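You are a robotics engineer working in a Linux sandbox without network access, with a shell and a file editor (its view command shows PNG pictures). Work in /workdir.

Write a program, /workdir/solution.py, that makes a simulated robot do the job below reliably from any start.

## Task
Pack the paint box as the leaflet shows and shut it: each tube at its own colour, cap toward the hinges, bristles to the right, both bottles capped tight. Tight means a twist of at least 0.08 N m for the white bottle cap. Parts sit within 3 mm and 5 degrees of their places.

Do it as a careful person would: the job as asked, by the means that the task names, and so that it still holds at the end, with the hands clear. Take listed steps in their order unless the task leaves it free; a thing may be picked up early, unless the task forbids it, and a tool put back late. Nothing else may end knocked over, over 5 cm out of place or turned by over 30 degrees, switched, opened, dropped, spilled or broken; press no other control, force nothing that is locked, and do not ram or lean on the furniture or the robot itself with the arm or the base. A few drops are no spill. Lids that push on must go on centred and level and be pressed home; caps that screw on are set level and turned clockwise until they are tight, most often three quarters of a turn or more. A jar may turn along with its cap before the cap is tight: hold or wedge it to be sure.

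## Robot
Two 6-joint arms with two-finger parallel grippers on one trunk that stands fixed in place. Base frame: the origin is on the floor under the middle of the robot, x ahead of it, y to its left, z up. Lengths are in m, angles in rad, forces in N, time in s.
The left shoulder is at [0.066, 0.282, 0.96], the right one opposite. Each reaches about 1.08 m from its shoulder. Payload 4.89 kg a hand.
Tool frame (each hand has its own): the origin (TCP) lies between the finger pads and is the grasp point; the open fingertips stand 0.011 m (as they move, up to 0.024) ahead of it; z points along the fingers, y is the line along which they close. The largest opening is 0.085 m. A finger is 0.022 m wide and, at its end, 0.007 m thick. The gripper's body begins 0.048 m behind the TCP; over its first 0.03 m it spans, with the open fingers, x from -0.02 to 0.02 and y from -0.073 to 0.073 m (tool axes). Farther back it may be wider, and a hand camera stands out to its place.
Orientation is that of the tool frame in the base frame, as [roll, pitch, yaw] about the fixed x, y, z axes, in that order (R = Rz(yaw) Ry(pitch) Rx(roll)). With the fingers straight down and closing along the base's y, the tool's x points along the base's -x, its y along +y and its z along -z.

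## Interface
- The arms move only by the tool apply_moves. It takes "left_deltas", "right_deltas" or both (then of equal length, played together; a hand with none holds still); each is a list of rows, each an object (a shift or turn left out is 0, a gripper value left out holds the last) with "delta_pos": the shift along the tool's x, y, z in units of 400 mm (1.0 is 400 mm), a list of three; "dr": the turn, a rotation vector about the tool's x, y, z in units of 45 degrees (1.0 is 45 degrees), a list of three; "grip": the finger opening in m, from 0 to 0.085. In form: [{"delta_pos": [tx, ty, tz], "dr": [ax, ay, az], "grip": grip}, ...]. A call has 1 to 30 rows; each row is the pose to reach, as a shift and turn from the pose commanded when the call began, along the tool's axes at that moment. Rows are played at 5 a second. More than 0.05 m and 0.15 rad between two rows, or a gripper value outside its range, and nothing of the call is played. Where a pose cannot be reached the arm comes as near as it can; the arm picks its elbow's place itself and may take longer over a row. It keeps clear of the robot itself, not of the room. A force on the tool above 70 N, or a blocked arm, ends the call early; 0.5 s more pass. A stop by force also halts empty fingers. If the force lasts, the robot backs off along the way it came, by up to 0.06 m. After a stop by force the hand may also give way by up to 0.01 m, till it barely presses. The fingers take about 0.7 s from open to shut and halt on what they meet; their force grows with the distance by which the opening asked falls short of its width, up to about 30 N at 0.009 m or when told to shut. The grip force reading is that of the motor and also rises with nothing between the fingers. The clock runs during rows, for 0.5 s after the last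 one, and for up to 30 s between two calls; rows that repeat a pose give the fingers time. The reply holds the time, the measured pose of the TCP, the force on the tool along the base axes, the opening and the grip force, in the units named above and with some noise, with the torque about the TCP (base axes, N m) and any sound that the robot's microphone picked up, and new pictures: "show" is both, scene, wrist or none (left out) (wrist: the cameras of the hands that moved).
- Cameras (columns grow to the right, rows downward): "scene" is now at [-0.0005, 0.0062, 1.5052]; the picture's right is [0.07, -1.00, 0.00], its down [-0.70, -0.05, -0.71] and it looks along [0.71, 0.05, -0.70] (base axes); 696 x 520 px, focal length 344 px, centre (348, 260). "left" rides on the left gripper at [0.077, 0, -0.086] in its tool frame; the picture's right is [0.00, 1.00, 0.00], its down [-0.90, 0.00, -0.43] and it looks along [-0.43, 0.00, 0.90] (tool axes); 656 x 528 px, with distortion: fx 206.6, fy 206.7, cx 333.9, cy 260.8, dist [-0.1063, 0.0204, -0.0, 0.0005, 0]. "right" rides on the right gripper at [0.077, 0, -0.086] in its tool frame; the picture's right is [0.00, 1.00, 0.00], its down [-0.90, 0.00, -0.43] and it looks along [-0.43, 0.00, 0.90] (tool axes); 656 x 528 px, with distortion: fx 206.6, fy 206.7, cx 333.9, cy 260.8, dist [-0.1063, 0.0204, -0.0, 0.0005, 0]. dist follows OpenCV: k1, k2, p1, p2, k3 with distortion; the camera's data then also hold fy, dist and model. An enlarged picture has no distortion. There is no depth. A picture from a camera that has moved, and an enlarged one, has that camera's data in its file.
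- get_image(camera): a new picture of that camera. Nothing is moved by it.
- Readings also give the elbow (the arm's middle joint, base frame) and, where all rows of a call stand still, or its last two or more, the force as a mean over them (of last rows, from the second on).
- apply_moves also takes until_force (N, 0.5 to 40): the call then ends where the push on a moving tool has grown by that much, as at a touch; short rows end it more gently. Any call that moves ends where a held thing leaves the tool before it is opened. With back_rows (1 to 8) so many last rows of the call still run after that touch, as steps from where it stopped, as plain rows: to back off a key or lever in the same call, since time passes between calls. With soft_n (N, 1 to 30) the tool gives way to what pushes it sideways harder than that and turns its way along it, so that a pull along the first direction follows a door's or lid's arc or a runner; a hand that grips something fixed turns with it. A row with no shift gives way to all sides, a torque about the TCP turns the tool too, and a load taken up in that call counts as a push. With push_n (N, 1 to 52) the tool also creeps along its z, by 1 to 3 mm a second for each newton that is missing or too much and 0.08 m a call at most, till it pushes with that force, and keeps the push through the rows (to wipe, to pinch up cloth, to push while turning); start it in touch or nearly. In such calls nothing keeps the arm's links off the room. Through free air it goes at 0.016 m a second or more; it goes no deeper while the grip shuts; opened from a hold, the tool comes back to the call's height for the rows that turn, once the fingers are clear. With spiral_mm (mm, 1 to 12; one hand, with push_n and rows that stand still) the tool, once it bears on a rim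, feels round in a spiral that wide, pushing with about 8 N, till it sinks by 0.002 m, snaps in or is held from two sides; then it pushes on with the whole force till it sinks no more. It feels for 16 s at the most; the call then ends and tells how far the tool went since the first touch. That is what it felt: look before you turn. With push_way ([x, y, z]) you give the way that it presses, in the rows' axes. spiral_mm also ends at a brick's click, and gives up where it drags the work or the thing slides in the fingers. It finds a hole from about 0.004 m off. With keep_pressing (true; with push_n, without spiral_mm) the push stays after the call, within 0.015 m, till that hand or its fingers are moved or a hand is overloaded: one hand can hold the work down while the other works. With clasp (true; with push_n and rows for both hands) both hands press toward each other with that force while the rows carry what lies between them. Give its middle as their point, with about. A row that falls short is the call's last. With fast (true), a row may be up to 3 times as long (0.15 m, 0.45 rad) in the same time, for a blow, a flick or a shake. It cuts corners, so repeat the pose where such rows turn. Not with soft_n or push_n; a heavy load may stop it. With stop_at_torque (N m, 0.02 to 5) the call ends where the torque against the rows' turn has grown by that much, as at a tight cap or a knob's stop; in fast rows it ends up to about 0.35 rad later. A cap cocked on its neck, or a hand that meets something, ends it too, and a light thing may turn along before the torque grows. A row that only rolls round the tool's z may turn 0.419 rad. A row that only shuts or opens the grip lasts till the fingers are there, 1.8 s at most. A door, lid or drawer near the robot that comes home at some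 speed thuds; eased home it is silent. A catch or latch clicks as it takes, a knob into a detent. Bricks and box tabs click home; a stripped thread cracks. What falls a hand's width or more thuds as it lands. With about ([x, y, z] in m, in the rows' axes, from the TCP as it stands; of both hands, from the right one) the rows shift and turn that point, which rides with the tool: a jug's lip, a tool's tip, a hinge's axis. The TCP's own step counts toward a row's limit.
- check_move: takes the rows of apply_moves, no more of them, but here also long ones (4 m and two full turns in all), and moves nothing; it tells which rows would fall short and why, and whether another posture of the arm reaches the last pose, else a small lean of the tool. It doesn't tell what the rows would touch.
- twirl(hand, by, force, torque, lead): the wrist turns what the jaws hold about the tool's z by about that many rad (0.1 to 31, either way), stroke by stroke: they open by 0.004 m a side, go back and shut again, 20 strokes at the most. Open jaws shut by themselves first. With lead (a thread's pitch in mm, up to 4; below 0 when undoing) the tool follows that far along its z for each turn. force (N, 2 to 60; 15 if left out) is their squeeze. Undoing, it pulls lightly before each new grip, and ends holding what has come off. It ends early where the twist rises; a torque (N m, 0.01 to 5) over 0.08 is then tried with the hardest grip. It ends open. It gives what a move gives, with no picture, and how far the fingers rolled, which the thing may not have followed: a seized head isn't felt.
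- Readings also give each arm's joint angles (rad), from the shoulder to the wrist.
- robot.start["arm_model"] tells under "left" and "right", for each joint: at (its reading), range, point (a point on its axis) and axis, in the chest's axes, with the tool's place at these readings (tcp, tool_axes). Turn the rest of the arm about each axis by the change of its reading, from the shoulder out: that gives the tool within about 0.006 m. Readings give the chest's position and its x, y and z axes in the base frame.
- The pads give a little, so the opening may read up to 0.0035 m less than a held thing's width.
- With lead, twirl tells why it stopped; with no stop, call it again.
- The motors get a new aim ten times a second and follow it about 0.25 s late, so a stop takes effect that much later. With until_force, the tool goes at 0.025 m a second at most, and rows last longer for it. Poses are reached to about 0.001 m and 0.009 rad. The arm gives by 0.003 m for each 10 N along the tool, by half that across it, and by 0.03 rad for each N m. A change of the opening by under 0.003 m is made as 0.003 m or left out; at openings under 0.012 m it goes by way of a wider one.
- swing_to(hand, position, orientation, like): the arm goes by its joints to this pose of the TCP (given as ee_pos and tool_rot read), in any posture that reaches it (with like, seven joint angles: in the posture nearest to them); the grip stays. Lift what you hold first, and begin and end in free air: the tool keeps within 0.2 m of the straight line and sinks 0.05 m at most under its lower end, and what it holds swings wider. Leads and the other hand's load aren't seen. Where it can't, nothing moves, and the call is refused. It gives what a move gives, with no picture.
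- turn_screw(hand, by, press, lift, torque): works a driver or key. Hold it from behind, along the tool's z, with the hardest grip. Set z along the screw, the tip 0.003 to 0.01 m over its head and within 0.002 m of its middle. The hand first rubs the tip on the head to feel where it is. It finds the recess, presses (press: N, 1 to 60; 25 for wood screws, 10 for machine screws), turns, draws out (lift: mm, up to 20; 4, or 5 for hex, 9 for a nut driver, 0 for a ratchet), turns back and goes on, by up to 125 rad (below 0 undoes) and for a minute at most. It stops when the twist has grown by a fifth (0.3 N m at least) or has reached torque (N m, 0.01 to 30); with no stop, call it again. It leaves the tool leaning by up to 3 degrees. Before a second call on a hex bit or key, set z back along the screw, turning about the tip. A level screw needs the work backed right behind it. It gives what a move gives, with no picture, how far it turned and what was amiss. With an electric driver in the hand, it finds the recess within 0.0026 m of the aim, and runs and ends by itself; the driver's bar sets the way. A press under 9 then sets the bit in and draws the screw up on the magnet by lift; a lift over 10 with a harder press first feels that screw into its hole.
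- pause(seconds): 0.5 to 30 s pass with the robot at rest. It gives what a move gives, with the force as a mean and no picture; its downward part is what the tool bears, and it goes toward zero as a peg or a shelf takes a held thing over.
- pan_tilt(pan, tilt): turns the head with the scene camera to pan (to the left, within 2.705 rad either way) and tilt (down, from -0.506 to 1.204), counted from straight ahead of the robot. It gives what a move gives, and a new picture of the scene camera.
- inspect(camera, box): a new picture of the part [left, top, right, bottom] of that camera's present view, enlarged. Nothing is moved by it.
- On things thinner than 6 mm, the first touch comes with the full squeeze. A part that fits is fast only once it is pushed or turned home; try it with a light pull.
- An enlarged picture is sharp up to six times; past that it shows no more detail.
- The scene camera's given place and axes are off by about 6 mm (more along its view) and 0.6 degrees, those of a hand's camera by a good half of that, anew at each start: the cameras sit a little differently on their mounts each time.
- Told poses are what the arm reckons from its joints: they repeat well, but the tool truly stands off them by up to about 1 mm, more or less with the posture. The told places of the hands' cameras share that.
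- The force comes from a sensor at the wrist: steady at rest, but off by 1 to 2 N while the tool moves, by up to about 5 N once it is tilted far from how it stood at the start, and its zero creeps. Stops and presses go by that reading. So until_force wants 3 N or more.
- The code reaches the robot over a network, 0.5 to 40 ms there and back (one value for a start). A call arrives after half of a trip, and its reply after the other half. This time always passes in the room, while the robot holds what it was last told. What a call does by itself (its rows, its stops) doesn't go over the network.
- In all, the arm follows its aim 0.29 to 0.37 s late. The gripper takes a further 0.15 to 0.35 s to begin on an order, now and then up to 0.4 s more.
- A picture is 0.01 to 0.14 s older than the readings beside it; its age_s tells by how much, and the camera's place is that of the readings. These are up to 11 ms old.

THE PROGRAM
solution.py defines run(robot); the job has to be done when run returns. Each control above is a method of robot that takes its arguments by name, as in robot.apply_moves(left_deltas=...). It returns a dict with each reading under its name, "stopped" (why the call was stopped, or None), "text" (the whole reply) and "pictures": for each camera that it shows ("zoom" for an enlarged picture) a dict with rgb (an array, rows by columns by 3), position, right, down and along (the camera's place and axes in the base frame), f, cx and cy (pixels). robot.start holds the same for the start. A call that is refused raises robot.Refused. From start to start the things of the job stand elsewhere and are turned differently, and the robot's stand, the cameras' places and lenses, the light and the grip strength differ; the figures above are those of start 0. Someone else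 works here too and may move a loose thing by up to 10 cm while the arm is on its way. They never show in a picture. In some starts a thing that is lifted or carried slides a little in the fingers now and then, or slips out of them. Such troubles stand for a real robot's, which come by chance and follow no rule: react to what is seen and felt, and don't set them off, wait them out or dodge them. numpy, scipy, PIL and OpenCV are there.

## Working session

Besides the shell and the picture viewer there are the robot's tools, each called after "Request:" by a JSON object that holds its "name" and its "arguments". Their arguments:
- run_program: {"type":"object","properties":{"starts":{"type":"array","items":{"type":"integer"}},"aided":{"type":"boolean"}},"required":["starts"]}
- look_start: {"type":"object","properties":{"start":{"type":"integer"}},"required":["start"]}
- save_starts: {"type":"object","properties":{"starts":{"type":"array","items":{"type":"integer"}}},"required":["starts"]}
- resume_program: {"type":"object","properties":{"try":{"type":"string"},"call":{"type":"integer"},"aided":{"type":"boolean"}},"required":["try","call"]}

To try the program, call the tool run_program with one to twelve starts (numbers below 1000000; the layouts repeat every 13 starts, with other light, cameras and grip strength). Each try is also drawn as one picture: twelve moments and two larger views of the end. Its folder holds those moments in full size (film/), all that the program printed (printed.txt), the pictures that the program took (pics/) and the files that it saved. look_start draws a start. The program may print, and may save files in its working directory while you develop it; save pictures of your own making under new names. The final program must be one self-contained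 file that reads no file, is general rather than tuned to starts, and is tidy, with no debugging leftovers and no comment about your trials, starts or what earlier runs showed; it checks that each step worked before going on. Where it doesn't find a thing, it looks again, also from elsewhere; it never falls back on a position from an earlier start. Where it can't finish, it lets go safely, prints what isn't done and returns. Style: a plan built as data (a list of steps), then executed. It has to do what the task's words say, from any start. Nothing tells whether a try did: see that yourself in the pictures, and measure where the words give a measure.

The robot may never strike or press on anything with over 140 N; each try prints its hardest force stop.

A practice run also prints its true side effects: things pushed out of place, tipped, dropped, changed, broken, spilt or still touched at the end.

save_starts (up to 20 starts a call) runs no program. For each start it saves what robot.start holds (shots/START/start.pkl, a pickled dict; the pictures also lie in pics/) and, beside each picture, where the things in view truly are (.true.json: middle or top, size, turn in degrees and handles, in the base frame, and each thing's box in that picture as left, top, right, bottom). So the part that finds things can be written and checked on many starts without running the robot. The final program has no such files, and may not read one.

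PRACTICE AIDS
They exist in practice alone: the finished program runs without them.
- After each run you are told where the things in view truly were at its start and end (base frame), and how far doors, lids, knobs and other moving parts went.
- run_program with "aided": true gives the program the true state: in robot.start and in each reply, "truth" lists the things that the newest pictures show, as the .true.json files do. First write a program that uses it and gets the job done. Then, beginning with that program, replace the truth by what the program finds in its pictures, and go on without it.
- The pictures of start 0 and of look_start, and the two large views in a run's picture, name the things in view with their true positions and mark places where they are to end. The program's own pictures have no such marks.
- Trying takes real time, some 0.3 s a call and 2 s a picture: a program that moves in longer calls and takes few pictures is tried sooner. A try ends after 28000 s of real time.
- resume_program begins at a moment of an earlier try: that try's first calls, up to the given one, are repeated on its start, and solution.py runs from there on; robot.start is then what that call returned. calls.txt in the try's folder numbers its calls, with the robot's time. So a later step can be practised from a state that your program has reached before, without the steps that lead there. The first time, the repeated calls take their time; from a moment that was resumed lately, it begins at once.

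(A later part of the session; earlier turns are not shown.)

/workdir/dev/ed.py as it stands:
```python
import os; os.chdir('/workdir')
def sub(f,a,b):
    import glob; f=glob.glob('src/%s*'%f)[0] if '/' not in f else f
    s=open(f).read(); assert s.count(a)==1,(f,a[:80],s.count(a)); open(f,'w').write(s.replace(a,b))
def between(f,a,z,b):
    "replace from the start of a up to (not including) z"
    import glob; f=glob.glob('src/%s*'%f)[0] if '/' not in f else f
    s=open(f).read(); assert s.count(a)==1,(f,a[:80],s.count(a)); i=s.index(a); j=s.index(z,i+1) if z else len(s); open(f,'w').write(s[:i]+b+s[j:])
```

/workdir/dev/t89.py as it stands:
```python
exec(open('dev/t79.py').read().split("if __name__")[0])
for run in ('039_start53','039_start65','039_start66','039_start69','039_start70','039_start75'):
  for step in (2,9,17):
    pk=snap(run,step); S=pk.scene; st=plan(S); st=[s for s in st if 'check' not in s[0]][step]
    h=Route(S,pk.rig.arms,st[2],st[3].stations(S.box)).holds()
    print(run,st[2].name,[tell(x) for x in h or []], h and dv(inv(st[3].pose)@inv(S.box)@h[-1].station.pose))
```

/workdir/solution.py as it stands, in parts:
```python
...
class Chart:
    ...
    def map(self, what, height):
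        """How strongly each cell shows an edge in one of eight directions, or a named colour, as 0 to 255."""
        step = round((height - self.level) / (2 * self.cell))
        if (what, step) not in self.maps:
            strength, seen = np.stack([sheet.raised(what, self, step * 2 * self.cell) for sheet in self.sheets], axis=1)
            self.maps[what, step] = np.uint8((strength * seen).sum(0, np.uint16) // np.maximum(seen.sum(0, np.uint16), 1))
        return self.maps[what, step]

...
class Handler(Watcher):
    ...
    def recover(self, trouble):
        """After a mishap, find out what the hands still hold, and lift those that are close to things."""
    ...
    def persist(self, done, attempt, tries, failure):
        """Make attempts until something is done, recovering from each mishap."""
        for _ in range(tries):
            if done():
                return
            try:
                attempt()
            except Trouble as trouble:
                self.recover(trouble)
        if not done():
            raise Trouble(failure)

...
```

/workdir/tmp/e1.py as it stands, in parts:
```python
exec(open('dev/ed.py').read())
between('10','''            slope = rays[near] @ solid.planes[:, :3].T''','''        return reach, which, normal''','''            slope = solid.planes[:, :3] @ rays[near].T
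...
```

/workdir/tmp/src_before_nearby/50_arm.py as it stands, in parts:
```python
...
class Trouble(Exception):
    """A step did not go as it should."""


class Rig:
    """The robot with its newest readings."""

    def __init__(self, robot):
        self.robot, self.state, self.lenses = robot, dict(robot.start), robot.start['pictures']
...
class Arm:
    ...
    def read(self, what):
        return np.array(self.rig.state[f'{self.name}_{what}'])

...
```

```bash
cd /workdir && time python dev/t89.py 2>&1 | cut -c1-220; cat dev/t79.py | head -40; cat dev/lib.py
```

```text
039_start53 white tube ['l(0.91,0.35) y4 l0/-5 o12 c0.0', 'l(0.90,0.14) y-2 l-0/-5 o3 c0.9'] [ 0.8  0.5  3.6  0.  -0.1 -1. ]
039_start53 umber tube [] None
039_start53 brush ['r(0.72,-0.27) y89 l-0/-12 o12 c0.7', 'r(0.79,0.10) y89 l-0/-12 o6 c0.7'] [ 0.  -0.   0.5  0.   0.   0. ]
039_start65 white tube ['l(0.94,0.42) y2 l-1/-4 o12 c0.0', 'l(0.91,0.21) y-4 l-0/-5 o3 c0.9'] [ 0.8  0.5  3.6  0.  -0.1 -1. ]
039_start65 umber tube ['l(0.93,0.48) y-3 l-1/-20 o12 c0.3', 'l(0.89,-0.04) y-2 l-1/-20 o3 c1.2'] [-0.8  0.5  3.6  0.   0.1  1. ]
039_start65 brush ['l(0.76,-0.20) y85 l-11/-11 o12 c0.7', 'l(0.80,0.18) y86 l-11/-11 o6 c0.7'] [-0.   0.   0.5  0.   0.   0. ]
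039_start66 white tube ['l(0.92,0.35) y4 l-1/-5 o12 c0.0', 'l(0.90,0.14) y-3 l-0/-5 o3 c0.9'] [ 0.8  0.5  3.6 -0.  -0.1 -1. ]
039_start66 umber tube [] None
039_start66 brush ['r(0.68,-0.27) y88 l-0/-12 o12 c0.7', 'r(0.79,0.10) y88 l-0/-12 o6 c0.7'] [0.  0.  0.5 0.  0.  0. ]
039_start69 white tube ['l(0.93,0.45) y4 l0/-5 o12 c0.0', 'l(0.90,0.24) y-3 l-0/-5 o3 c0.9'] [ 0.8  0.5  3.6 -0.  -0.1 -1. ]
039_start69 umber tube ['l(0.93,0.51) y-1 l-2/-11 o12 c0.1', 'l(0.89,-0.01) y-1 l-0/-15 o3 c1.1'] [-0.8  0.5  3.6  0.   0.1  1. ]
039_start69 brush ['l(0.77,-0.17) y88 l-0/-12 o12 c0.7', 'l(0.80,0.21) y88 l-0/-12 o6 c0.7'] [0.  0.  0.5 0.  0.  0. ]
039_start70 white tube ['l(0.91,0.35) y5 l0/-5 o12 c0.0', 'l(0.90,0.13) y-1 l-0/-5 o3 c0.9'] [ 0.8  0.5  3.6  0.  -0.1 -1. ]
039_start70 umber tube ['l(0.91,0.41) y-0 l-0/-30 o12 c0.6', 'l(0.89,-0.12) y1 l0/-30 o3 c1.8'] [-0.8  0.5  3.6 -0.   0.1  1. ]
039_start70 brush ['r(0.69,-0.28) y90 l-0/-12 o12 c0.7', 'r(0.79,0.10) y90 l-0/-12 o6 c0.7'] [0.  0.  0.5 0.  0.  0. ]
039_start75 white tube ['l(0.91,0.27) y0 l0/-5 o12 c0.0', 'l(0.88,0.05) y-6 l-0/-5 o3 c0.9'] [ 0.8  0.5  3.6 -0.  -0.1 -1. ]
039_start75 umber tube ['l(0.91,0.32) y-4 l-2/-30 o12 c0.6', 'l(0.85,-0.20) y-4 l-2/-30 o3 c2.3'] [-0.8  0.5  3.6 -0.   0.1  1. ]
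039_start75 brush ['r(0.68,-0.35) y85 l0/-0 o12 c0.3', 'r(0.77,0.03) y85 l0/0 o6 c1.0'] [0.  0.  0.5 0.  0.  0. ]
exec(open('dev/lib.py').read())
def tell(h):
    y, l = yaw_and_lean(h.tool); return '%s%s(%.2f,%.2f) y%.0f l%.0f/%.0f o%.0f c%.1f' % (h.arm.name[0], '^' * h.station.airborne, *h.tool[:2, 3], y / DEG, *(l / DEG), (h.opening - h.grip.width) / MM, h.cost)
if __name__=='__main__':
  pk=snap('037_start53',9); S=pk.scene; p=S.tubes['umber']
  for n in (None,59,60):
    if n: p.pose=loadd('runs/037_start53',n)[1].tubes['umber'].pose
    r=Route(S,pk.rig.arms,p,plan(S)[9][3].stations(S.box)); print(show(p.pose),[tell(h) for h in r.holds() or []]); p.searches=1; d=r.drag(); print(d and (show(d[1]),d[2]))
  for run in ('037_start63','037_start76','037_start50','037_start60','037_start64'):
    pk=snap(run,1); S=pk.scene
    for n in (None,16):
        if n: S=loadd('runs/'+run,n)[1]; pk.scene=S
        if S.bar.pose is None: continue
        def adv(part,goals,seat=None):
            h=Route(S,pk.rig.arms,part,goals).holds(); print(run,n,part.name,show(part.pose),[tell(x) for x in h or []], h and 'lid room %.1f'%(1000*min(hand_room(T,h[0].opening,S.case()[1:],.05) for T in (h[0].tool,h[0].backed(),shift(z=HOVER)@h[0].tool))))
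        pk.advance=adv; pk.slide_box=lambda b: print(run,n,'slide',len(b)); pk.turn_box()
import pickle,glob,sys,time,os,json
open('/workdir/tmp/all%d.py'%os.getpid(),'w').write(''.join(open(_f).read() for _f in sorted(glob.glob('/workdir/src/*.py')))); os.replace('/workdir/tmp/all%d.py'%os.getpid(),'/workdir/tmp/all.py'); exec(compile(open('/workdir/tmp/all.py').read(),'/workdir/tmp/all.py','exec'))
np.set_printoptions(precision=2,suppress=True,linewidth=200)
def loadv(f,mount=MOUNT):
    d=pickle.load(open(f,'rb')); tool=camera_pose(d)@inv(MOUNT)
    v=View(d,tool@mount,[(finger_screen(round(d.get('width',.085)/MM)),tool)]); v.tool=tool; v.truth=d.get('truth'); v.name=f; v.width=d.get('width',.085); return v
def draw(v,items,sc=1,col=(0,255,0)):
    im=cv2.resize(v.rgb[...,::-1],None,fx=sc,fy=sc,interpolation=cv2.INTER_CUBIC).copy()
    for shape,T in items:
        for p in outline(v,shape,T)[1]: cv2.circle(im,tuple(np.round((p+0.5)*sc-0.5).astype(int)),0 if sc<2 else 1,col,-1)
    return im[::-1,::-1]
def mont(ims,cols,sc,out='tmp/a.png'):
    ims=[cv2.resize(i,(int(656*sc),int(528*sc)),interpolation=cv2.INTER_AREA) for i in ims]
    while len(ims)%cols: ims.append(ims[0]*0)
    cv2.imwrite(out,np.vstack([np.hstack(ims[i:i+cols]) for i in range(0,len(ims),cols)]))
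def truth(s):
    t=[]
    for f in ('scene','left','right'):
        for a in json.load(open(f'/workdir/shots/{s%13}/pics/000_{f}.true.json'))['things']:
            if not any(a['centre']==b['centre'] for b in t): t.append(a)
    return t
def bench_of(t):
    d={a['name'].split()[1]:a for a in t}
    p,q=np.array(d['violet']['centre'][:2]),np.array(d['divider']['centre'][:2])
    R=turn('z',np.arctan2(*(q-p)[::-1])-np.arctan2(159,610)); return pose([*p,0.752])@R@shift(.215,.079)
def show(T): return np.r_[T[:3,3]*1000,Rotation.from_matrix(T[:3,:3]).as_euler('xyz',degrees=True)].round(2)
def last_run(s=None):
    return sorted(glob.glob('/workdir/runs/*_start%s'%('*' if s is None else s)))[-1]
@functools.lru_cache(None)
def greys(run):
    run=[r for r in sorted(glob.glob('/workdir/runs/*_start'+run.split('start')[1])) if os.path.exists(r+'/s00.pkl') and os.path.exists(r+'/v005.pkl')][-1]
    def one(n):
        d=pickle.load(open(f'{run}/v{n:03d}.pkl','rb')); d['rgb']=cv2.imdecode(d['jpg'],1); return View(d,np.eye(4))
    return dict(left=grey_of([one(1),one(2)]),right=grey_of([one(4),one(5)]))
def loadd(run,n):
    d=pickle.load(open(f'{run}/v{n:03d}.pkl','rb')); d['rgb']=cv2.imdecode(d['jpg'],1)
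    v=View(d,d['tool']@d['mount'],[(finger_screen(round(d['width']/MM)),d['tool'])]); v.tool=d['tool']; v.opening=round(d['width']/MM,1); v.d=d
    S=Scene(); q=d['scene']; S.bench,S.box,S.lid=q['bench'],q['box'],q['lid']; S.table=q.get('table',S.bench); S.table_seen=True; v.grey=d.get('grey'); v.grey=greys(run)[d['arm']] if v.grey is None else v.grey
    for p,T in zip(S.parts,q['poses']): p.pose=T
    if d['held'] is not None: S.parts[d['held']].pose=d['tool']@d['in_hand']
    return v,S
def dots(v,shape,T,sc=2,pad=25,gain=1.0):
    i,w=support(v,shape,T); im=cv2.resize(np.uint8(255*(v.rgb[...,::-1]/255)**gain),None,fx=sc,fy=sc,interpolation=cv2.INTER_CUBIC); P=(v.project(apply(T,shape.points[i]))+.5)*sc-.5
    for q,k in zip(P,w): cv2.circle(im,tuple(np.round(q).astype(int)),1,(0,255*k,255*(1-k)),-1)
    a=np.maximum(P.min(0)-pad,0).astype(int); b=(P.max(0)+pad).astype(int); return im[a[1]:b[1],a[0]:b[0]][::-1,::-1]
def row(ims,out='tmp/a.png'):
    H=max(i.shape[0] for i in ims); cv2.imwrite(out,np.hstack([cv2.copyMakeBorder(i,0,H-i.shape[0],0,4,0) for i in ims]))
def dv(T): s=six_of(T); return np.r_[s[:3]*1000,s[3:]/DEG].round(1)
def camera_pose(picture):
    return pose(picture['position'], Rotation.from_matrix(np.stack([picture['right'], picture['down'], picture['along']], axis=1)).as_matrix())
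def dots(v,shape,T,sc=2,pad=25,gain=1.0):
    i,px,_,_,w=match(v,shape,T,.6*MM); P=v.project(apply(T,shape.points[i])); w=w/(1+(np.linalg.norm(P-px,axis=1)/max(.9,.45*MM*v.f/gap(v.camera,T)[0]))**4)
    im=cv2.resize(np.uint8(255*(v.rgb[...,::-1]/255)**gain),None,fx=sc,fy=sc,interpolation=cv2.INTER_CUBIC); P=(P+.5)*sc-.5
    for q,k in zip(P,w): cv2.circle(im,tuple(np.round(q).astype(int)),1,(0,255*k,255*(1-k)),-1)
    a=np.maximum(P.min(0)-pad,0).astype(int); b=(P.max(0)+pad).astype(int); return im[a[1]:b[1],a[0]:b[0]][::-1,::-1]
class Dummy:
    def __init__(s,start): s.start=start
def snap(run,n):
    "an offline Packer from a snapshot"
    R=pickle.load(open(sorted(glob.glob('/workdir/runs/*'+run))[-1]+'/s%02d.pkl'%n,'rb'))
    pk=Packer(Dummy({**R['state'],'pictures':R['lenses']})); S=pk.scene
    S.bench,S.box,S.lid=(R[k] for k in ('bench','box','lid')); S.table=R.get('table',S.bench); S.table_seen=True
    for p,T in zip(S.parts,R['poses']): p.pose=T
    for a,(aim,mount,held,in_hand,w) in zip(pk.rig.arms,R['arms']): a.aim,a.mount,a.held,a.in_hand,a.held_width=aim,mount,None if held is None else S.parts[held],in_hand,w
    return pk
real	0m8.900s
user	0m8.572s
sys	0m0.122s
```

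```bash
cd /workdir && python3 - <<'EOF'
exec(open('dev/ed.py').read())
sub('80', """    except Trouble as trouble:
        print(f'Stopped, as""", """    except MISHAPS as trouble:
        print(f'Stopped, as""")
sub('80', """    except Trouble as trouble:
        print(f'Could not""", """    except MISHAPS as trouble:
        print(f'Could not""")
sub('72', """            except Trouble as trouble:
                self.recover(trouble)""", """            except MISHAPS as trouble:
                self.recover(trouble)""")
sub('50', '''    """A step did not go as it should."""

''', '''    """A step did not go as it should."""


# Pictures that show too little can also leave the arithmetic with nothing to work on.
MISHAPS = (Trouble, ValueError, IndexError)

''')
EOF
sed -n 1,16p src/50_arm.py; cat src/*.py > solution.py; python -m pyflakes solution.py 2>&1 | head; python -c "
import ast,re
s=open('solution.py').read(); ast.parse(s)
print(len(s.splitlines()), max(map(len,s.splitlines())))
names=set(re.findall(r'^(?:def|class) (\w+)',s,re.M))|set(re.findall(r'^    def (\w+)',s,re.M))|set(re.findall(r'\b[A-Z][A-Z_]{2,}\b',s))
print([n for n in names if len(re.findall(r'\b'+n+r'\b',s))<2])
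print(re.findall(r'.*(?:open\(|pickle|truth|print\().*',s))
"; grep -n "#" solution.py | grep -v -- "-----"; cp solution.py tmp/tidy_v1.py
```

```text
# ---------------------------------------------------------------------------------- moving an arm

class Trouble(Exception):
    """A step did not go as it should."""


# Pictures that show too little can also leave the arithmetic with nothing to work on.
MISHAPS = (Trouble, ValueError, IndexError)


class Rig:
    """The robot with its newest readings."""

    def __init__(self, robot):
python3.13: No module named pyflakes
2288 140
['TCP', 'WARP_INVERSE_MAP']
['        print(trouble)', "        print(f'Stopped, as {trouble}. Not done:', '; '.join(words for words, *_ in steps))", "        print(f'Could not stand back, as {trouble}.')"]
391:# A touch from behind would throw the lid shut, so the hands give it a wider berth there.
399:# On white paint, the label has no edges to be seen.
923:# Pictures that show too little can also leave the arithmetic with nothing to work on.
1077:# How far a pose may be off, along and about three axes, before it is fitted to pictures.
1390:# Ever tighter berths for a way: how far the load may sag, the room wanted at the ends, and how fast it widens from there.
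1645:# Rounds of places from which the left and the right hand look over the table: x, y, z and lean in degrees.
1811:# The fingers close under a tube's width in small steps, until the force in N is just enough to carry it level.
1873:            # The bar rolls till two sides lie on the pads, and the opening tells which two those are.
2254:    # By a wall, a tube is turned a little about its tail to make room for the finger.
```

Request:
{"name": "run_program", "arguments": {"starts": [104,105,106,107,108,109,110,111], "aided": false}}

```text
start 104: the program ran to its end; ended at 900 s after 583 calls; force stops 0; side effects: none; picture: runs/048_start104/film.png
truly, at the start (base frame, m): walnut paint box middle [0.829, 0.086, 0.771], turned -93.0 degrees; small white paint tube middle [0.909, 0.419, 0.758], turned -88.0 degrees; small yellow paint tube middle [0.766, 0.366, 0.758], turned -88.0 degrees; small ochre paint tube middle [0.902, 0.297, 0.758], turned -93.0 degrees; small orange paint tube middle [0.773, 0.488, 0.758], turned -98.0 degrees; small crimson paint tube middle [0.905, 0.358, 0.758], turned -98.0 degrees; small violet paint tube middle [0.762, 0.305, 0.758], turned -98.0 degrees; small blue paint tube middle [0.769, 0.427, 0.758], turned -93.0 degrees; small umber paint tube middle [0.913, 0.48, 0.758], turned -93.0 degrees; tube keeper bar middle [0.654, 0.077, 0.757], turned -82.0 degrees; box divider middle [0.886, -0.313, 0.767], turned -93.0 degrees; box dipper middle [0.815, -0.402, 0.755], turned 122.0 degrees; square medium bottle middle [0.921, -0.135, 0.777], turned -93.0 degrees; square medium bottle middle [0.958, -0.206, 0.777], turned -133.0 degrees; short black brush middle [0.681, -0.211, 0.768], turned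 -93.0 degrees; short black brush middle [0.721, -0.213, 0.768], turned -93.0 degrees
truly, at the end (base frame, m): walnut paint box middle [0.829, 0.086, 0.771], turned -93.0 degrees; small white paint tube middle [0.883, 0.209, 0.764], turned -94.0 degrees; small yellow paint tube middle [0.88, 0.173, 0.764], turned -94.0 degrees; small ochre paint tube middle [0.878, 0.138, 0.764], turned -92.0 degrees; small orange paint tube middle [0.876, 0.102, 0.764], turned -93.0 degrees; small crimson paint tube middle [0.874, 0.066, 0.764], turned -93.0 degrees; small violet paint tube middle [0.871, 0.03, 0.764], turned -94.0 degrees; small blue paint tube middle [0.87, -0.006, 0.764], turned -94.0 degrees; small umber paint tube middle [0.867, -0.041, 0.764], turned -91.0 degrees; tube keeper bar middle [0.842, 0.086, 0.781], turned 87.0 degrees; box divider middle [0.775, 0.079, 0.773], turned -94.0 degrees; box dipper middle [0.773, 0.05, 0.773], turned -177.0 degrees; square medium bottle middle [0.77, 0.007, 0.783], turned -92.0 degrees; square medium bottle middle [0.767, -0.039, 0.783], turned -92.0 degrees; short black brush middle [0.805, 0.161, 0.782], turned -93.0 degrees; short black brush middle [0.78, 0.163, 0.783], turned -94.0 degrees
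the keeper bar did not go in

start 105: the program ran to its end; ended at 809 s after 520 calls; force stops 0; side effects: none; picture: runs/048_start105/film.png
truly, at the start (base frame, m): walnut paint box middle [0.822, 0.012, 0.771], turned -91.0 degrees; small white paint tube middle [0.891, 0.347, 0.758], turned -86.0 degrees; small yellow paint tube middle [0.75, 0.29, 0.758], turned -86.0 degrees; small ochre paint tube middle [0.888, 0.225, 0.758], turned -91.0 degrees; small orange paint tube middle [0.753, 0.412, 0.758], turned -96.0 degrees; small crimson paint tube middle [0.89, 0.286, 0.758], turned -96.0 degrees; small violet paint tube middle [0.748, 0.229, 0.758], turned -96.0 degrees; small blue paint tube middle [0.751, 0.351, 0.758], turned -91.0 degrees; small umber paint tube middle [0.909, 0.46, 0.746], turned 105.0 degrees; tube keeper bar middle [0.663, 0.101, 0.759], turned -93.0 degrees; box divider middle [0.893, -0.385, 0.767], turned -91.0 degrees; box dipper middle [0.936, -0.472, 0.755], turned 53.0 degrees; square medium bottle middle [0.902, -0.219, 0.777], turned -121.0 degrees; square medium bottle middle [0.91, -0.324, 0.777], turned -166.0 degrees; short black brush middle [0.685, -0.29, 0.768], turned -91.0 degrees; short black brush middle [0.725, -0.291, 0.768], turned -91.0 degrees
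truly, at the end (base frame, m): walnut paint box middle [0.822, 0.012, 0.771], turned -91.0 degrees; small white paint tube middle [0.871, 0.135, 0.764], turned -93.0 degrees; small yellow paint tube middle [0.87, 0.1, 0.764], turned -91.0 degrees; small ochre paint tube middle [0.87, 0.065, 0.764], turned -91.0 degrees; small orange paint tube middle [0.87, 0.028, 0.764], turned -92.0 degrees; small crimson paint tube middle [0.867, -0.007, 0.764], turned -91.0 degrees; small violet paint tube middle [0.867, -0.043, 0.764], turned -91.0 degrees; small blue paint tube middle [0.866, -0.079, 0.764], turned -91.0 degrees; small umber paint tube middle [0.865, -0.115, 0.764], turned -90.0 degrees; tube keeper bar middle [0.835, 0.012, 0.781], turned -91.0 degrees; box divider middle [0.768, 0.003, 0.773], turned -92.0 degrees; box dipper middle [0.768, -0.026, 0.773], turned 112.0 degrees; square medium bottle middle [0.766, -0.116, 0.783], turned -1.0 degrees; square medium bottle middle [0.766, -0.07, 0.783], turned -90.0 degrees; short black brush middle [0.685, -0.29, 0.768], turned -91.0 degrees; short black brush middle [0.725, -0.291, 0.768], turned -91.0 degrees
there is no way to move the umber tube
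the fingers met something on their way to the keeper bar
the keeper bar is not where it was
Stopped, as the cap is not tight. Not done: screw a cap on tight; screw a cap on tight; lay a brush in the racks; lay a brush in the racks; lay a brush in the racks; check what lies under the lid; shut the lid

start 106: the program ran to its end; ended at 912 s after 594 calls; force stops 0; side effects: none; picture: runs/048_start106/film.png
truly, at the start (base frame, m): walnut paint box middle [0.825, 0.01, 0.771], turned -90.0 degrees; small white paint tube middle [0.886, 0.347, 0.758], turned -85.0 degrees; small yellow paint tube middle [0.746, 0.286, 0.758], turned -85.0 degrees; small ochre paint tube middle [0.886, 0.225, 0.758], turned -90.0 degrees; small orange paint tube middle [0.746, 0.408, 0.758], turned -95.0 degrees; small crimson paint tube middle [0.886, 0.286, 0.758], turned -95.0 degrees; small violet paint tube middle [0.746, 0.225, 0.758], turned -95.0 degrees; small blue paint tube middle [0.746, 0.347, 0.758], turned -90.0 degrees; small umber paint tube middle [0.886, 0.408, 0.758], turned -90.0 degrees; tube keeper bar middle [0.677, 0.01, 0.759], turned -90.0 degrees; box divider middle [0.905, -0.385, 0.767], turned -90.0 degrees; box dipper middle [0.817, -0.415, 0.767], turned 92.0 degrees; square medium bottle middle [0.914, -0.187, 0.777], turned -156.0 degrees; square medium bottle middle [1.005, -0.312, 0.765], turned 5.0 degrees; short black brush middle [0.695, -0.295, 0.768], turned -90.0 degrees; short black brush middle [0.735, -0.295, 0.768], turned -90.0 degrees
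truly, at the end (base frame, m): walnut paint box middle [0.824, 0.01, 0.771], turned -90.0 degrees; small white paint tube middle [0.871, 0.135, 0.764], turned -92.0 degrees; small yellow paint tube middle [0.871, 0.101, 0.764], turned -89.0 degrees; small ochre paint tube middle [0.871, 0.064, 0.764], turned -90.0 degrees; small orange paint tube middle [0.871, 0.028, 0.764], turned -90.0 degrees; small crimson paint tube middle [0.87, -0.008, 0.764], turned -90.0 degrees; small violet paint tube middle [0.87, -0.044, 0.764], turned -91.0 degrees; small blue paint tube middle [0.87, -0.08, 0.764], turned -90.0 degrees; small umber paint tube middle [0.87, -0.117, 0.764], turned -90.0 degrees; tube keeper bar middle [0.838, 0.01, 0.781], turned 90.0 degrees; box divider middle [0.771, 0.0, 0.773], turned -90.0 degrees; box dipper middle [0.771, -0.029, 0.773], turned 152.0 degrees; square medium bottle middle [0.77, -0.073, 0.783], turned -89.0 degrees; square medium bottle middle [0.77, -0.119, 0.783], turned -89.0 degrees; short black brush middle [0.796, 0.082, 0.782], turned -90.0 degrees; short black brush middle [0.771, 0.083, 0.782], turned -90.0 degrees
the keeper bar is not where it was

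start 107: the program ran to its end; ended at 896 s after 556 calls; force stops 0; side effects: none; picture: runs/048_start107/film.png
truly, at the start (base frame, m): walnut paint box middle [0.813, 0.015, 0.771], turned -88.0 degrees; small white paint tube middle [0.864, 0.354, 0.758], turned -83.0 degrees; small yellow paint tube middle [0.726, 0.289, 0.758], turned -83.0 degrees; small ochre paint tube middle [0.867, 0.232, 0.758], turned -88.0 degrees; small orange paint tube middle [0.722, 0.41, 0.758], turned -93.0 degrees; small crimson paint tube middle [0.865, 0.292, 0.758], turned -93.0 degrees; small violet paint tube middle [0.727, 0.228, 0.758], turned -93.0 degrees; small blue paint tube middle [0.724, 0.35, 0.758], turned -88.0 degrees; small umber paint tube middle [0.862, 0.414, 0.758], turned -88.0 degrees; tube keeper bar middle [0.665, 0.011, 0.759], turned -88.0 degrees; box divider middle [0.904, -0.378, 0.767], turned -88.0 degrees; box dipper middle [0.612, -0.262, 0.756], turned -89.0 degrees; square medium bottle middle [0.924, -0.197, 0.777], turned -88.0 degrees; square medium bottle middle [0.967, -0.28, 0.777], turned 13.0 degrees; short black brush middle [0.692, -0.294, 0.768], turned -88.0 degrees; short black brush middle [0.732, -0.293, 0.768], turned -88.0 degrees
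truly, at the end (base frame, m): walnut paint box middle [0.812, 0.015, 0.771], turned -88.0 degrees; small white paint tube middle [0.855, 0.141, 0.764], turned -90.0 degrees; small yellow paint tube middle [0.856, 0.106, 0.764], turned -89.0 degrees; small ochre paint tube middle [0.857, 0.071, 0.764], turned -89.0 degrees; small orange paint tube middle [0.857, 0.034, 0.764], turned -89.0 degrees; small crimson paint tube middle [0.859, -0.002, 0.764], turned -88.0 degrees; small violet paint tube middle [0.86, -0.038, 0.764], turned -89.0 degrees; small blue paint tube middle [0.861, -0.074, 0.764], turned -88.0 degrees; small umber paint tube middle [0.862, -0.108, 0.764], turned -87.0 degrees; tube keeper bar middle [0.825, 0.015, 0.781], turned -88.0 degrees; box divider middle [0.759, 0.003, 0.773], turned -88.0 degrees; box dipper middle [0.759, -0.026, 0.773], turned -155.0 degrees; square medium bottle middle [0.762, -0.115, 0.783], turned 93.0 degrees; square medium bottle middle [0.761, -0.069, 0.783], turned -87.0 degrees; short black brush middle [0.756, 0.088, 0.783], turned -89.0 degrees; short black brush middle [0.782, 0.088, 0.783], turned -89.0 degrees
the fingers met something on their way to the keeper bar
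the keeper bar is not where it was

start 108: the program ran to its end; ended at 920 s after 570 calls; force stops 0; side effects: none; picture: runs/048_start108/film.png
truly, at the start (base frame, m): walnut paint box middle [0.829, 0.116, 0.771], turned -92.0 degrees; small white paint tube middle [0.9, 0.451, 0.758], turned -87.0 degrees; small yellow paint tube middle [0.758, 0.395, 0.758], turned -87.0 degrees; small ochre paint tube middle [0.896, 0.329, 0.758], turned -92.0 degrees; small orange paint tube middle [0.762, 0.517, 0.758], turned -97.0 degrees; small crimson paint tube middle [0.898, 0.39, 0.758], turned -97.0 degrees; small violet paint tube middle [0.756, 0.334, 0.758], turned -97.0 degrees; small blue paint tube middle [0.76, 0.456, 0.758], turned -92.0 degrees; small umber paint tube middle [0.902, 0.512, 0.758], turned -92.0 degrees; tube keeper bar middle [0.67, 0.103, 0.759], turned 81.0 degrees; box divider middle [0.896, -0.281, 0.767], turned -92.0 degrees; box dipper middle [0.61, -0.232, 0.755], turned 35.0 degrees; square medium bottle middle [0.927, -0.102, 0.777], turned -92.0 degrees; square medium bottle middle [0.924, -0.18, 0.777], turned 17.0 degrees; short black brush middle [0.689, -0.184, 0.768], turned -92.0 degrees; short black brush middle [0.729, -0.186, 0.768], turned -92.0 degrees
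truly, at the end (base frame, m): walnut paint box middle [0.828, 0.117, 0.771], turned -92.0 degrees; small white paint tube middle [0.878, 0.242, 0.764], turned -93.0 degrees; small yellow paint tube middle [0.877, 0.205, 0.764], turned -92.0 degrees; small ochre paint tube middle [0.876, 0.168, 0.764], turned -93.0 degrees; small orange paint tube middle [0.874, 0.132, 0.764], turned -94.0 degrees; small crimson paint tube middle [0.874, 0.097, 0.764], turned -92.0 degrees; small violet paint tube middle [0.873, 0.061, 0.764], turned -92.0 degrees; small blue paint tube middle [0.872, 0.025, 0.764], turned -92.0 degrees; small umber paint tube middle [0.87, -0.011, 0.764], turned -91.0 degrees; tube keeper bar middle [0.841, 0.117, 0.781], turned 88.0 degrees; box divider middle [0.774, 0.109, 0.773], turned -92.0 degrees; square medium bottle middle [0.77, -0.01, 0.783], turned -1.0 degrees; square medium bottle middle [0.771, 0.036, 0.783], turned 90.0 degrees; short black brush middle [0.751, 0.193, 0.782], turned -92.0 degrees; short black brush middle [0.776, 0.192, 0.782], turned -92.0 degrees; short black brush middle [0.802, 0.191, 0.782], turned -92.0 degrees
the fingers did not close on the cap
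the cap is not where it was

start 109: the program ran to its end; ended at 801 s after 518 calls; force stops 0; side effects: none; picture: runs/048_start109/film.png
truly, at the start (base frame, m): walnut paint box middle [0.825, 0.01, 0.771], turned -90.0 degrees; small white paint tube middle [0.886, 0.347, 0.758], turned -85.0 degrees; small yellow paint tube middle [0.746, 0.286, 0.758], turned -85.0 degrees; small ochre paint tube middle [0.886, 0.225, 0.758], turned -90.0 degrees; small orange paint tube middle [0.746, 0.408, 0.758], turned -95.0 degrees; small crimson paint tube middle [0.886, 0.286, 0.758], turned -95.0 degrees; small violet paint tube middle [0.746, 0.225, 0.758], turned -95.0 degrees; small blue paint tube middle [0.746, 0.347, 0.758], turned -90.0 degrees; small umber paint tube middle [0.886, 0.408, 0.758], turned -90.0 degrees; tube keeper bar middle [0.677, 0.01, 0.759], turned -90.0 degrees; box divider middle [0.905, -0.385, 0.767], turned -90.0 degrees; box dipper middle [0.894, -0.315, 0.767], turned -178.0 degrees; square medium bottle middle [0.93, -0.205, 0.777], turned -90.0 degrees; square medium bottle middle [1.012, -0.347, 0.765], turned -135.0 degrees; short black brush middle [0.695, -0.295, 0.768], turned -90.0 degrees; short black brush middle [0.735, -0.295, 0.768], turned -90.0 degrees
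truly, at the end (base frame, m): walnut paint box middle [0.825, 0.01, 0.771], turned -90.0 degrees; small white paint tube middle [0.871, 0.135, 0.764], turned -91.0 degrees; small yellow paint tube middle [0.871, 0.099, 0.764], turned -91.0 degrees; small orange paint tube middle [0.871, 0.027, 0.764], turned -90.0 degrees; small crimson paint tube middle [0.871, -0.008, 0.764], turned -90.0 degrees; small violet paint tube middle [0.872, -0.044, 0.764], turned -89.0 degrees; small blue paint tube middle [0.871, -0.08, 0.764], turned -90.0 degrees; small umber paint tube middle [0.871, -0.116, 0.764], turned -89.0 degrees; tube keeper bar middle [0.838, 0.009, 0.781], turned 90.0 degrees; box divider middle [0.771, 0.0, 0.773], turned -90.0 degrees; box dipper middle [0.771, -0.03, 0.773], turned -118.0 degrees; square medium bottle middle [0.771, -0.073, 0.783], turned 91.0 degrees; square medium bottle middle [0.771, -0.119, 0.783], turned 92.0 degrees; short black brush middle [0.797, 0.082, 0.782], turned -90.0 degrees; short black brush middle [0.771, 0.082, 0.782], turned -90.0 degrees; short black brush middle [0.745, 0.083, 0.782], turned -90.0 degrees

start 110: the program ran to its end; ended at 847 s after 552 calls; force stops 0; side effects: none; picture: runs/048_start110/film.png
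truly, at the start (base frame, m): walnut paint box middle [0.825, -0.04, 0.771], turned -90.0 degrees; small white paint tube middle [0.886, 0.297, 0.758], turned -85.0 degrees; small yellow paint tube middle [0.746, 0.236, 0.758], turned -85.0 degrees; small ochre paint tube middle [0.886, 0.175, 0.758], turned -90.0 degrees; small orange paint tube middle [0.746, 0.358, 0.758], turned -95.0 degrees; small crimson paint tube middle [0.886, 0.236, 0.758], turned -95.0 degrees; small violet paint tube middle [0.746, 0.175, 0.758], turned -95.0 degrees; small blue paint tube middle [0.746, 0.297, 0.758], turned -90.0 degrees; small umber paint tube middle [0.886, 0.358, 0.758], turned -90.0 degrees; tube keeper bar middle [0.677, -0.04, 0.759], turned -90.0 degrees; box divider middle [0.905, -0.435, 0.767], turned -90.0 degrees; box dipper middle [0.639, -0.342, 0.755], turned 178.0 degrees; square medium bottle middle [0.945, -0.246, 0.777], turned -38.0 degrees; square medium bottle middle [0.957, -0.394, 0.777], turned 46.0 degrees; short black brush middle [0.695, -0.345, 0.768], turned -90.0 degrees; short black brush middle [0.735, -0.345, 0.768], turned -90.0 degrees
truly, at the end (base frame, m): walnut paint box middle [0.825, -0.041, 0.771], turned -90.0 degrees; small white paint tube middle [0.871, 0.084, 0.764], turned -91.0 degrees; small yellow paint tube middle [0.871, 0.049, 0.764], turned -90.0 degrees; small ochre paint tube middle [0.871, 0.013, 0.764], turned -89.0 degrees; small orange paint tube middle [0.872, -0.022, 0.764], turned -90.0 degrees; small crimson paint tube middle [0.872, -0.059, 0.764], turned -90.0 degrees; small violet paint tube middle [0.87, -0.095, 0.764], turned -91.0 degrees; small blue paint tube middle [0.872, -0.131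, 0.764], turned -90.0 degrees; small umber paint tube middle [0.871, -0.167, 0.764], turned -89.0 degrees; tube keeper bar middle [0.838, -0.04, 0.781], turned -90.0 degrees; box divider middle [0.771, -0.05, 0.773], turned -90.0 degrees; box dipper middle [0.772, -0.08, 0.773], turned -122.0 degrees; square medium bottle middle [0.771, -0.169, 0.783], turned -179.0 degrees; square medium bottle middle [0.771, -0.123, 0.783], turned 91.0 degrees; short black brush middle [0.745, 0.033, 0.782], turned -89.0 degrees; short black brush middle [0.797, 0.032, 0.782], turned -90.0 degrees

start 111: the program ran to its end; ended at 1030 s after 627 calls; force stops 0; side effects: none; picture: runs/048_start111/film.png
truly, at the start (base frame, m): walnut paint box middle [0.834, 0.073, 0.771], turned -91.0 degrees; small white paint tube middle [0.898, 0.41, 0.758], turned -86.0 degrees; small yellow paint tube middle [0.757, 0.35, 0.758], turned -86.0 degrees; small ochre paint tube middle [0.896, 0.287, 0.758], turned -91.0 degrees; small orange paint tube middle [0.758, 0.472, 0.758], turned -96.0 degrees; small crimson paint tube middle [0.897, 0.348, 0.758], turned -96.0 degrees; small violet paint tube middle [0.756, 0.289, 0.758], turned -96.0 degrees; small blue paint tube middle [0.758, 0.411, 0.758], turned -91.0 degrees; small umber paint tube middle [0.898, 0.47, 0.758], turned -91.0 degrees; tube keeper bar middle [0.645, 0.195, 0.746], turned 93.0 degrees; box divider middle [0.91, -0.323, 0.767], turned -91.0 degrees; box dipper middle [0.967, -0.248, 0.767], turned -90.0 degrees; square medium bottle middle [0.937, -0.143, 0.777], turned -91.0 degrees; square medium bottle middle [0.912, -0.229, 0.777], turned -121.0 degrees; short black brush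 middle [0.701, -0.231, 0.768], turned -91.0 degrees; short black brush middle [0.741, -0.231, 0.768], turned -91.0 degrees
truly, at the end (base frame, m): walnut paint box middle [0.834, 0.074, 0.771], turned -91.0 degrees; small white paint tube middle [0.881, 0.198, 0.764], turned -91.0 degrees; small yellow paint tube middle [0.881, 0.163, 0.764], turned -90.0 degrees; small ochre paint tube middle [0.88, 0.127, 0.764], turned -91.0 degrees; small orange paint tube middle [0.88, 0.093, 0.764], turned -89.0 degrees; small crimson paint tube middle [0.879, 0.056, 0.764], turned -91.0 degrees; small violet paint tube middle [0.879, 0.019, 0.764], turned -91.0 degrees; small blue paint tube middle [0.879, -0.017, 0.764], turned -91.0 degrees; small umber paint tube middle [0.877, -0.053, 0.764], turned -90.0 degrees; tube keeper bar middle [0.847, 0.074, 0.781], turned -91.0 degrees; box divider middle [0.78, 0.064, 0.773], turned -91.0 degrees; box dipper middle [0.779, 0.035, 0.773], turned -30.0 degrees; square medium bottle middle [0.779, -0.009, 0.783], turned 0.0 degrees; square medium bottle middle [0.778, -0.055, 0.783], turned 1.0 degrees; short black brush middle [0.806, 0.147, 0.782], turned -91.0 degrees; short black brush middle [0.754, 0.148, 0.782], turned -91.0 degrees
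the divider did not go in
the bottle is not where it was
```

```bash
cd /workdir; ls runs/048_start105 | head -20; ls runs/048_start105/pics | wc -l; cat runs/048_start105/printed.txt; grep -n "twirl" runs/048_start105/calls.txt | cut -c1-400; tail -5 runs/048_start105/calls.txt | cut -c1-250
```

```text
calls.txt
film
film.png
pics
printed.txt
solution.py
292
there is no way to move the umber tube
the fingers met something on their way to the keeper bar
the keeper bar is not where it was
Stopped, as the cap is not tight. Not done: screw a cap on tight; screw a cap on tight; lay a brush in the racks; lay a brush in the racks; lay a brush in the racks; check what lies under the lid; shut the lid
470:470 720.7 s twirl
484:484 746.6 s twirl
498:498 772.0 s twirl
512:512 797.7 s twirl
516 801.8 s inspect
517 803.2 s apply_moves
518 803.3 s inspect
519 807.0 s apply_moves
520 808.8 s apply_moves
```

View /workdir/runs/048_start105/film.png

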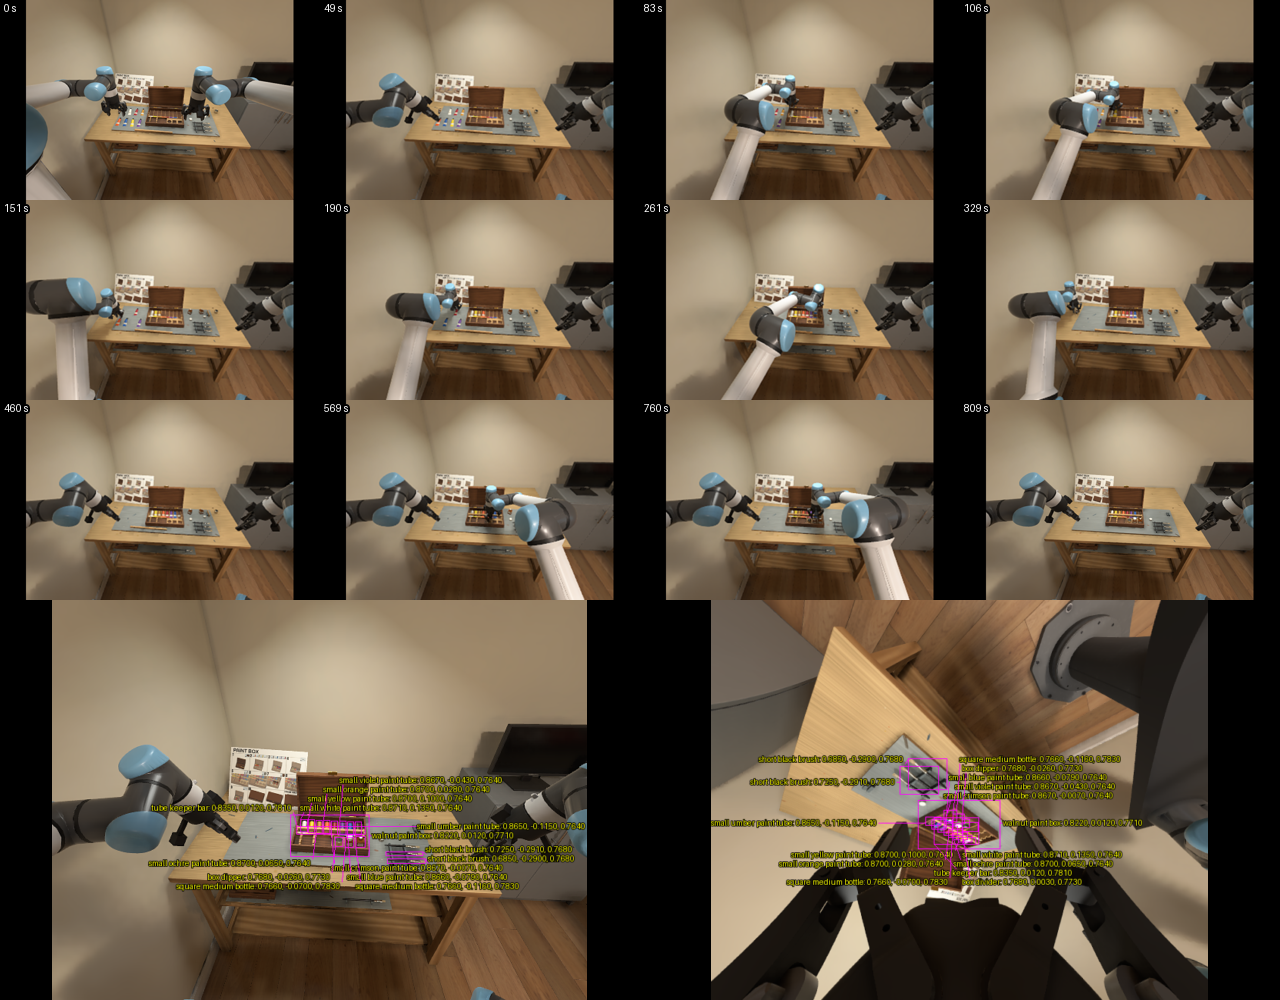

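```bash
cd /workdir && sed -n 436,520p runs/048_start105/calls.txt | tr '\n' ';' | cut -c1-2500; echo; ls runs/048_start105/pics | tail -50 | tr '\n' ' '; cat $(ls runs/048_start105/pics/*.json | tail -1) | cut -c1-800
```

```text
436 636.5 s apply_moves;437 636.5 s inspect;438 640.0 s apply_moves;439 640.0 s inspect;440 641.2 s apply_moves;441 641.2 s inspect;442 643.2 s apply_moves;443 644.2 s apply_moves;444 645.2 s apply_moves;445 646.2 s apply_moves;446 648.2 s apply_moves;447 649.6 s apply_moves;448 650.6 s apply_moves;449 654.5 s apply_moves;450 654.5 s inspect;451 654.6 s inspect;452 656.1 s apply_moves;453 656.1 s inspect;454 656.2 s inspect;455 657.6 s apply_moves;456 658.6 s apply_moves;457 659.6 s apply_moves;458 660.7 s apply_moves;459 662.9 s apply_moves;460 664.3 s apply_moves;461 665.3 s apply_moves;462 665.3 s inspect;463 667.1 s apply_moves;464 667.1 s inspect;465 668.2 s apply_moves;466 669.2 s apply_moves;467 670.2 s apply_moves;468 671.2 s apply_moves;469 673.1 s apply_moves;470 720.7 s twirl;471 721.7 s apply_moves;472 722.9 s apply_moves;473 725.2 s apply_moves;474 725.2 s inspect;475 726.7 s apply_moves;476 726.7 s inspect;477 728.5 s apply_moves;478 728.5 s inspect;479 729.6 s apply_moves;480 730.6 s apply_moves;481 731.6 s apply_moves;482 732.7 s apply_moves;483 734.5 s apply_moves;484 746.6 s twirl;485 748.2 s apply_moves;486 749.2 s apply_moves;487 750.6 s apply_moves;488 750.6 s inspect;489 751.9 s apply_moves;490 751.9 s inspect;491 753.6 s apply_moves;492 753.6 s inspect;493 754.7 s apply_moves;494 755.7 s apply_moves;495 756.8 s apply_moves;496 757.8 s apply_moves;497 759.6 s apply_moves;498 772.0 s twirl;499 773.6 s apply_moves;500 774.8 s apply_moves;501 776.0 s apply_moves;502 776.1 s inspect;503 777.3 s apply_moves;504 777.3 s inspect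;505 779.0 s apply_moves;506 779.0 s inspect;507 780.1 s apply_moves;508 781.1 s apply_moves;509 782.2 s apply_moves;510 783.2 s apply_moves;511 785.0 s apply_moves;512 797.7 s twirl;513 799.3 s apply_moves;514 800.5 s apply_moves;515 801.8 s apply_moves;516 801.8 s inspect;517 803.2 s apply_moves;518 803.3 s inspect;519 807.0 s apply_moves;520 808.8 s apply_moves;

463_zoom.json 463_zoom.png 470_zoom.json 470_zoom.png 471_zoom.json 471_zoom.png 473_zoom.json 473_zoom.png 474_zoom.json 474_zoom.png 483_zoom.json 483_zoom.png 485_zoom.json 485_zoom.png 487_zoom.json 487_zoom.png 496_zoom.json 496_zoom.png 497_zoom.json 497_zoom.png 499_zoom.json 499_zoom.png 500_zoom.json 500_zoom.png 509_zoom.json 509_zoom.png 511_zoom.json 511_zoom.png 522_zoom.json 522_zoom.png 524_zoom.json 524_zoom.png 526_zoom.json 526_zoom.png 536_zoom.json 536_zoom.png 538_zoom.json 538_zoom.png 540_zoom.json 540_zoom.png 551_zoom.json 551_zoom.png 553_zoom.json 553_zoom.png 555_zoom.json 555_zoom.png 566_zoom.json 566_zoom.png 568_zoom.json 568_zoom.png {"position": [0.689, -0.0664, 0.9567], "right": [0.0213, 0.9998, -0.0022], "down": [0.9021, -0.0182, 0.4312], "along": [0.4311, -0.0112, -0.9022], "f": 1222.8, "cx": 336.6, "cy": 244.1, "age_s": 0.024}
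```

```bash
cd /workdir && cat > dev/m.py <<'EOF'
import sys,cv2,numpy as np
run,cols,sc=sys.argv[1],int(sys.argv[2]),float(sys.argv[3])
ims=[]
for n in sys.argv[4:]:
    im=cv2.imread(f'/workdir/runs/{run}/pics/{int(n):03d}_zoom.png')[::-1,::-1].copy()
    im=cv2.resize(im,(int(656*sc),int(528*sc)),interpolation=cv2.INTER_AREA); cv2.putText(im,n,(4,16),0,.55,(0,255,0),2); ims.append(im)
while len(ims)%cols: ims.append(ims[0]*0)
cv2.imwrite('/workdir/tmp/a.png',np.vstack([np.hstack(ims[i:i+cols]) for i in range(0,len(ims),cols)]))
EOF
python dev/m.py 048_start105 4 0.6 487 496 497 499 500 509 511 522 524 538 566 568
```

```text
(no output)
```

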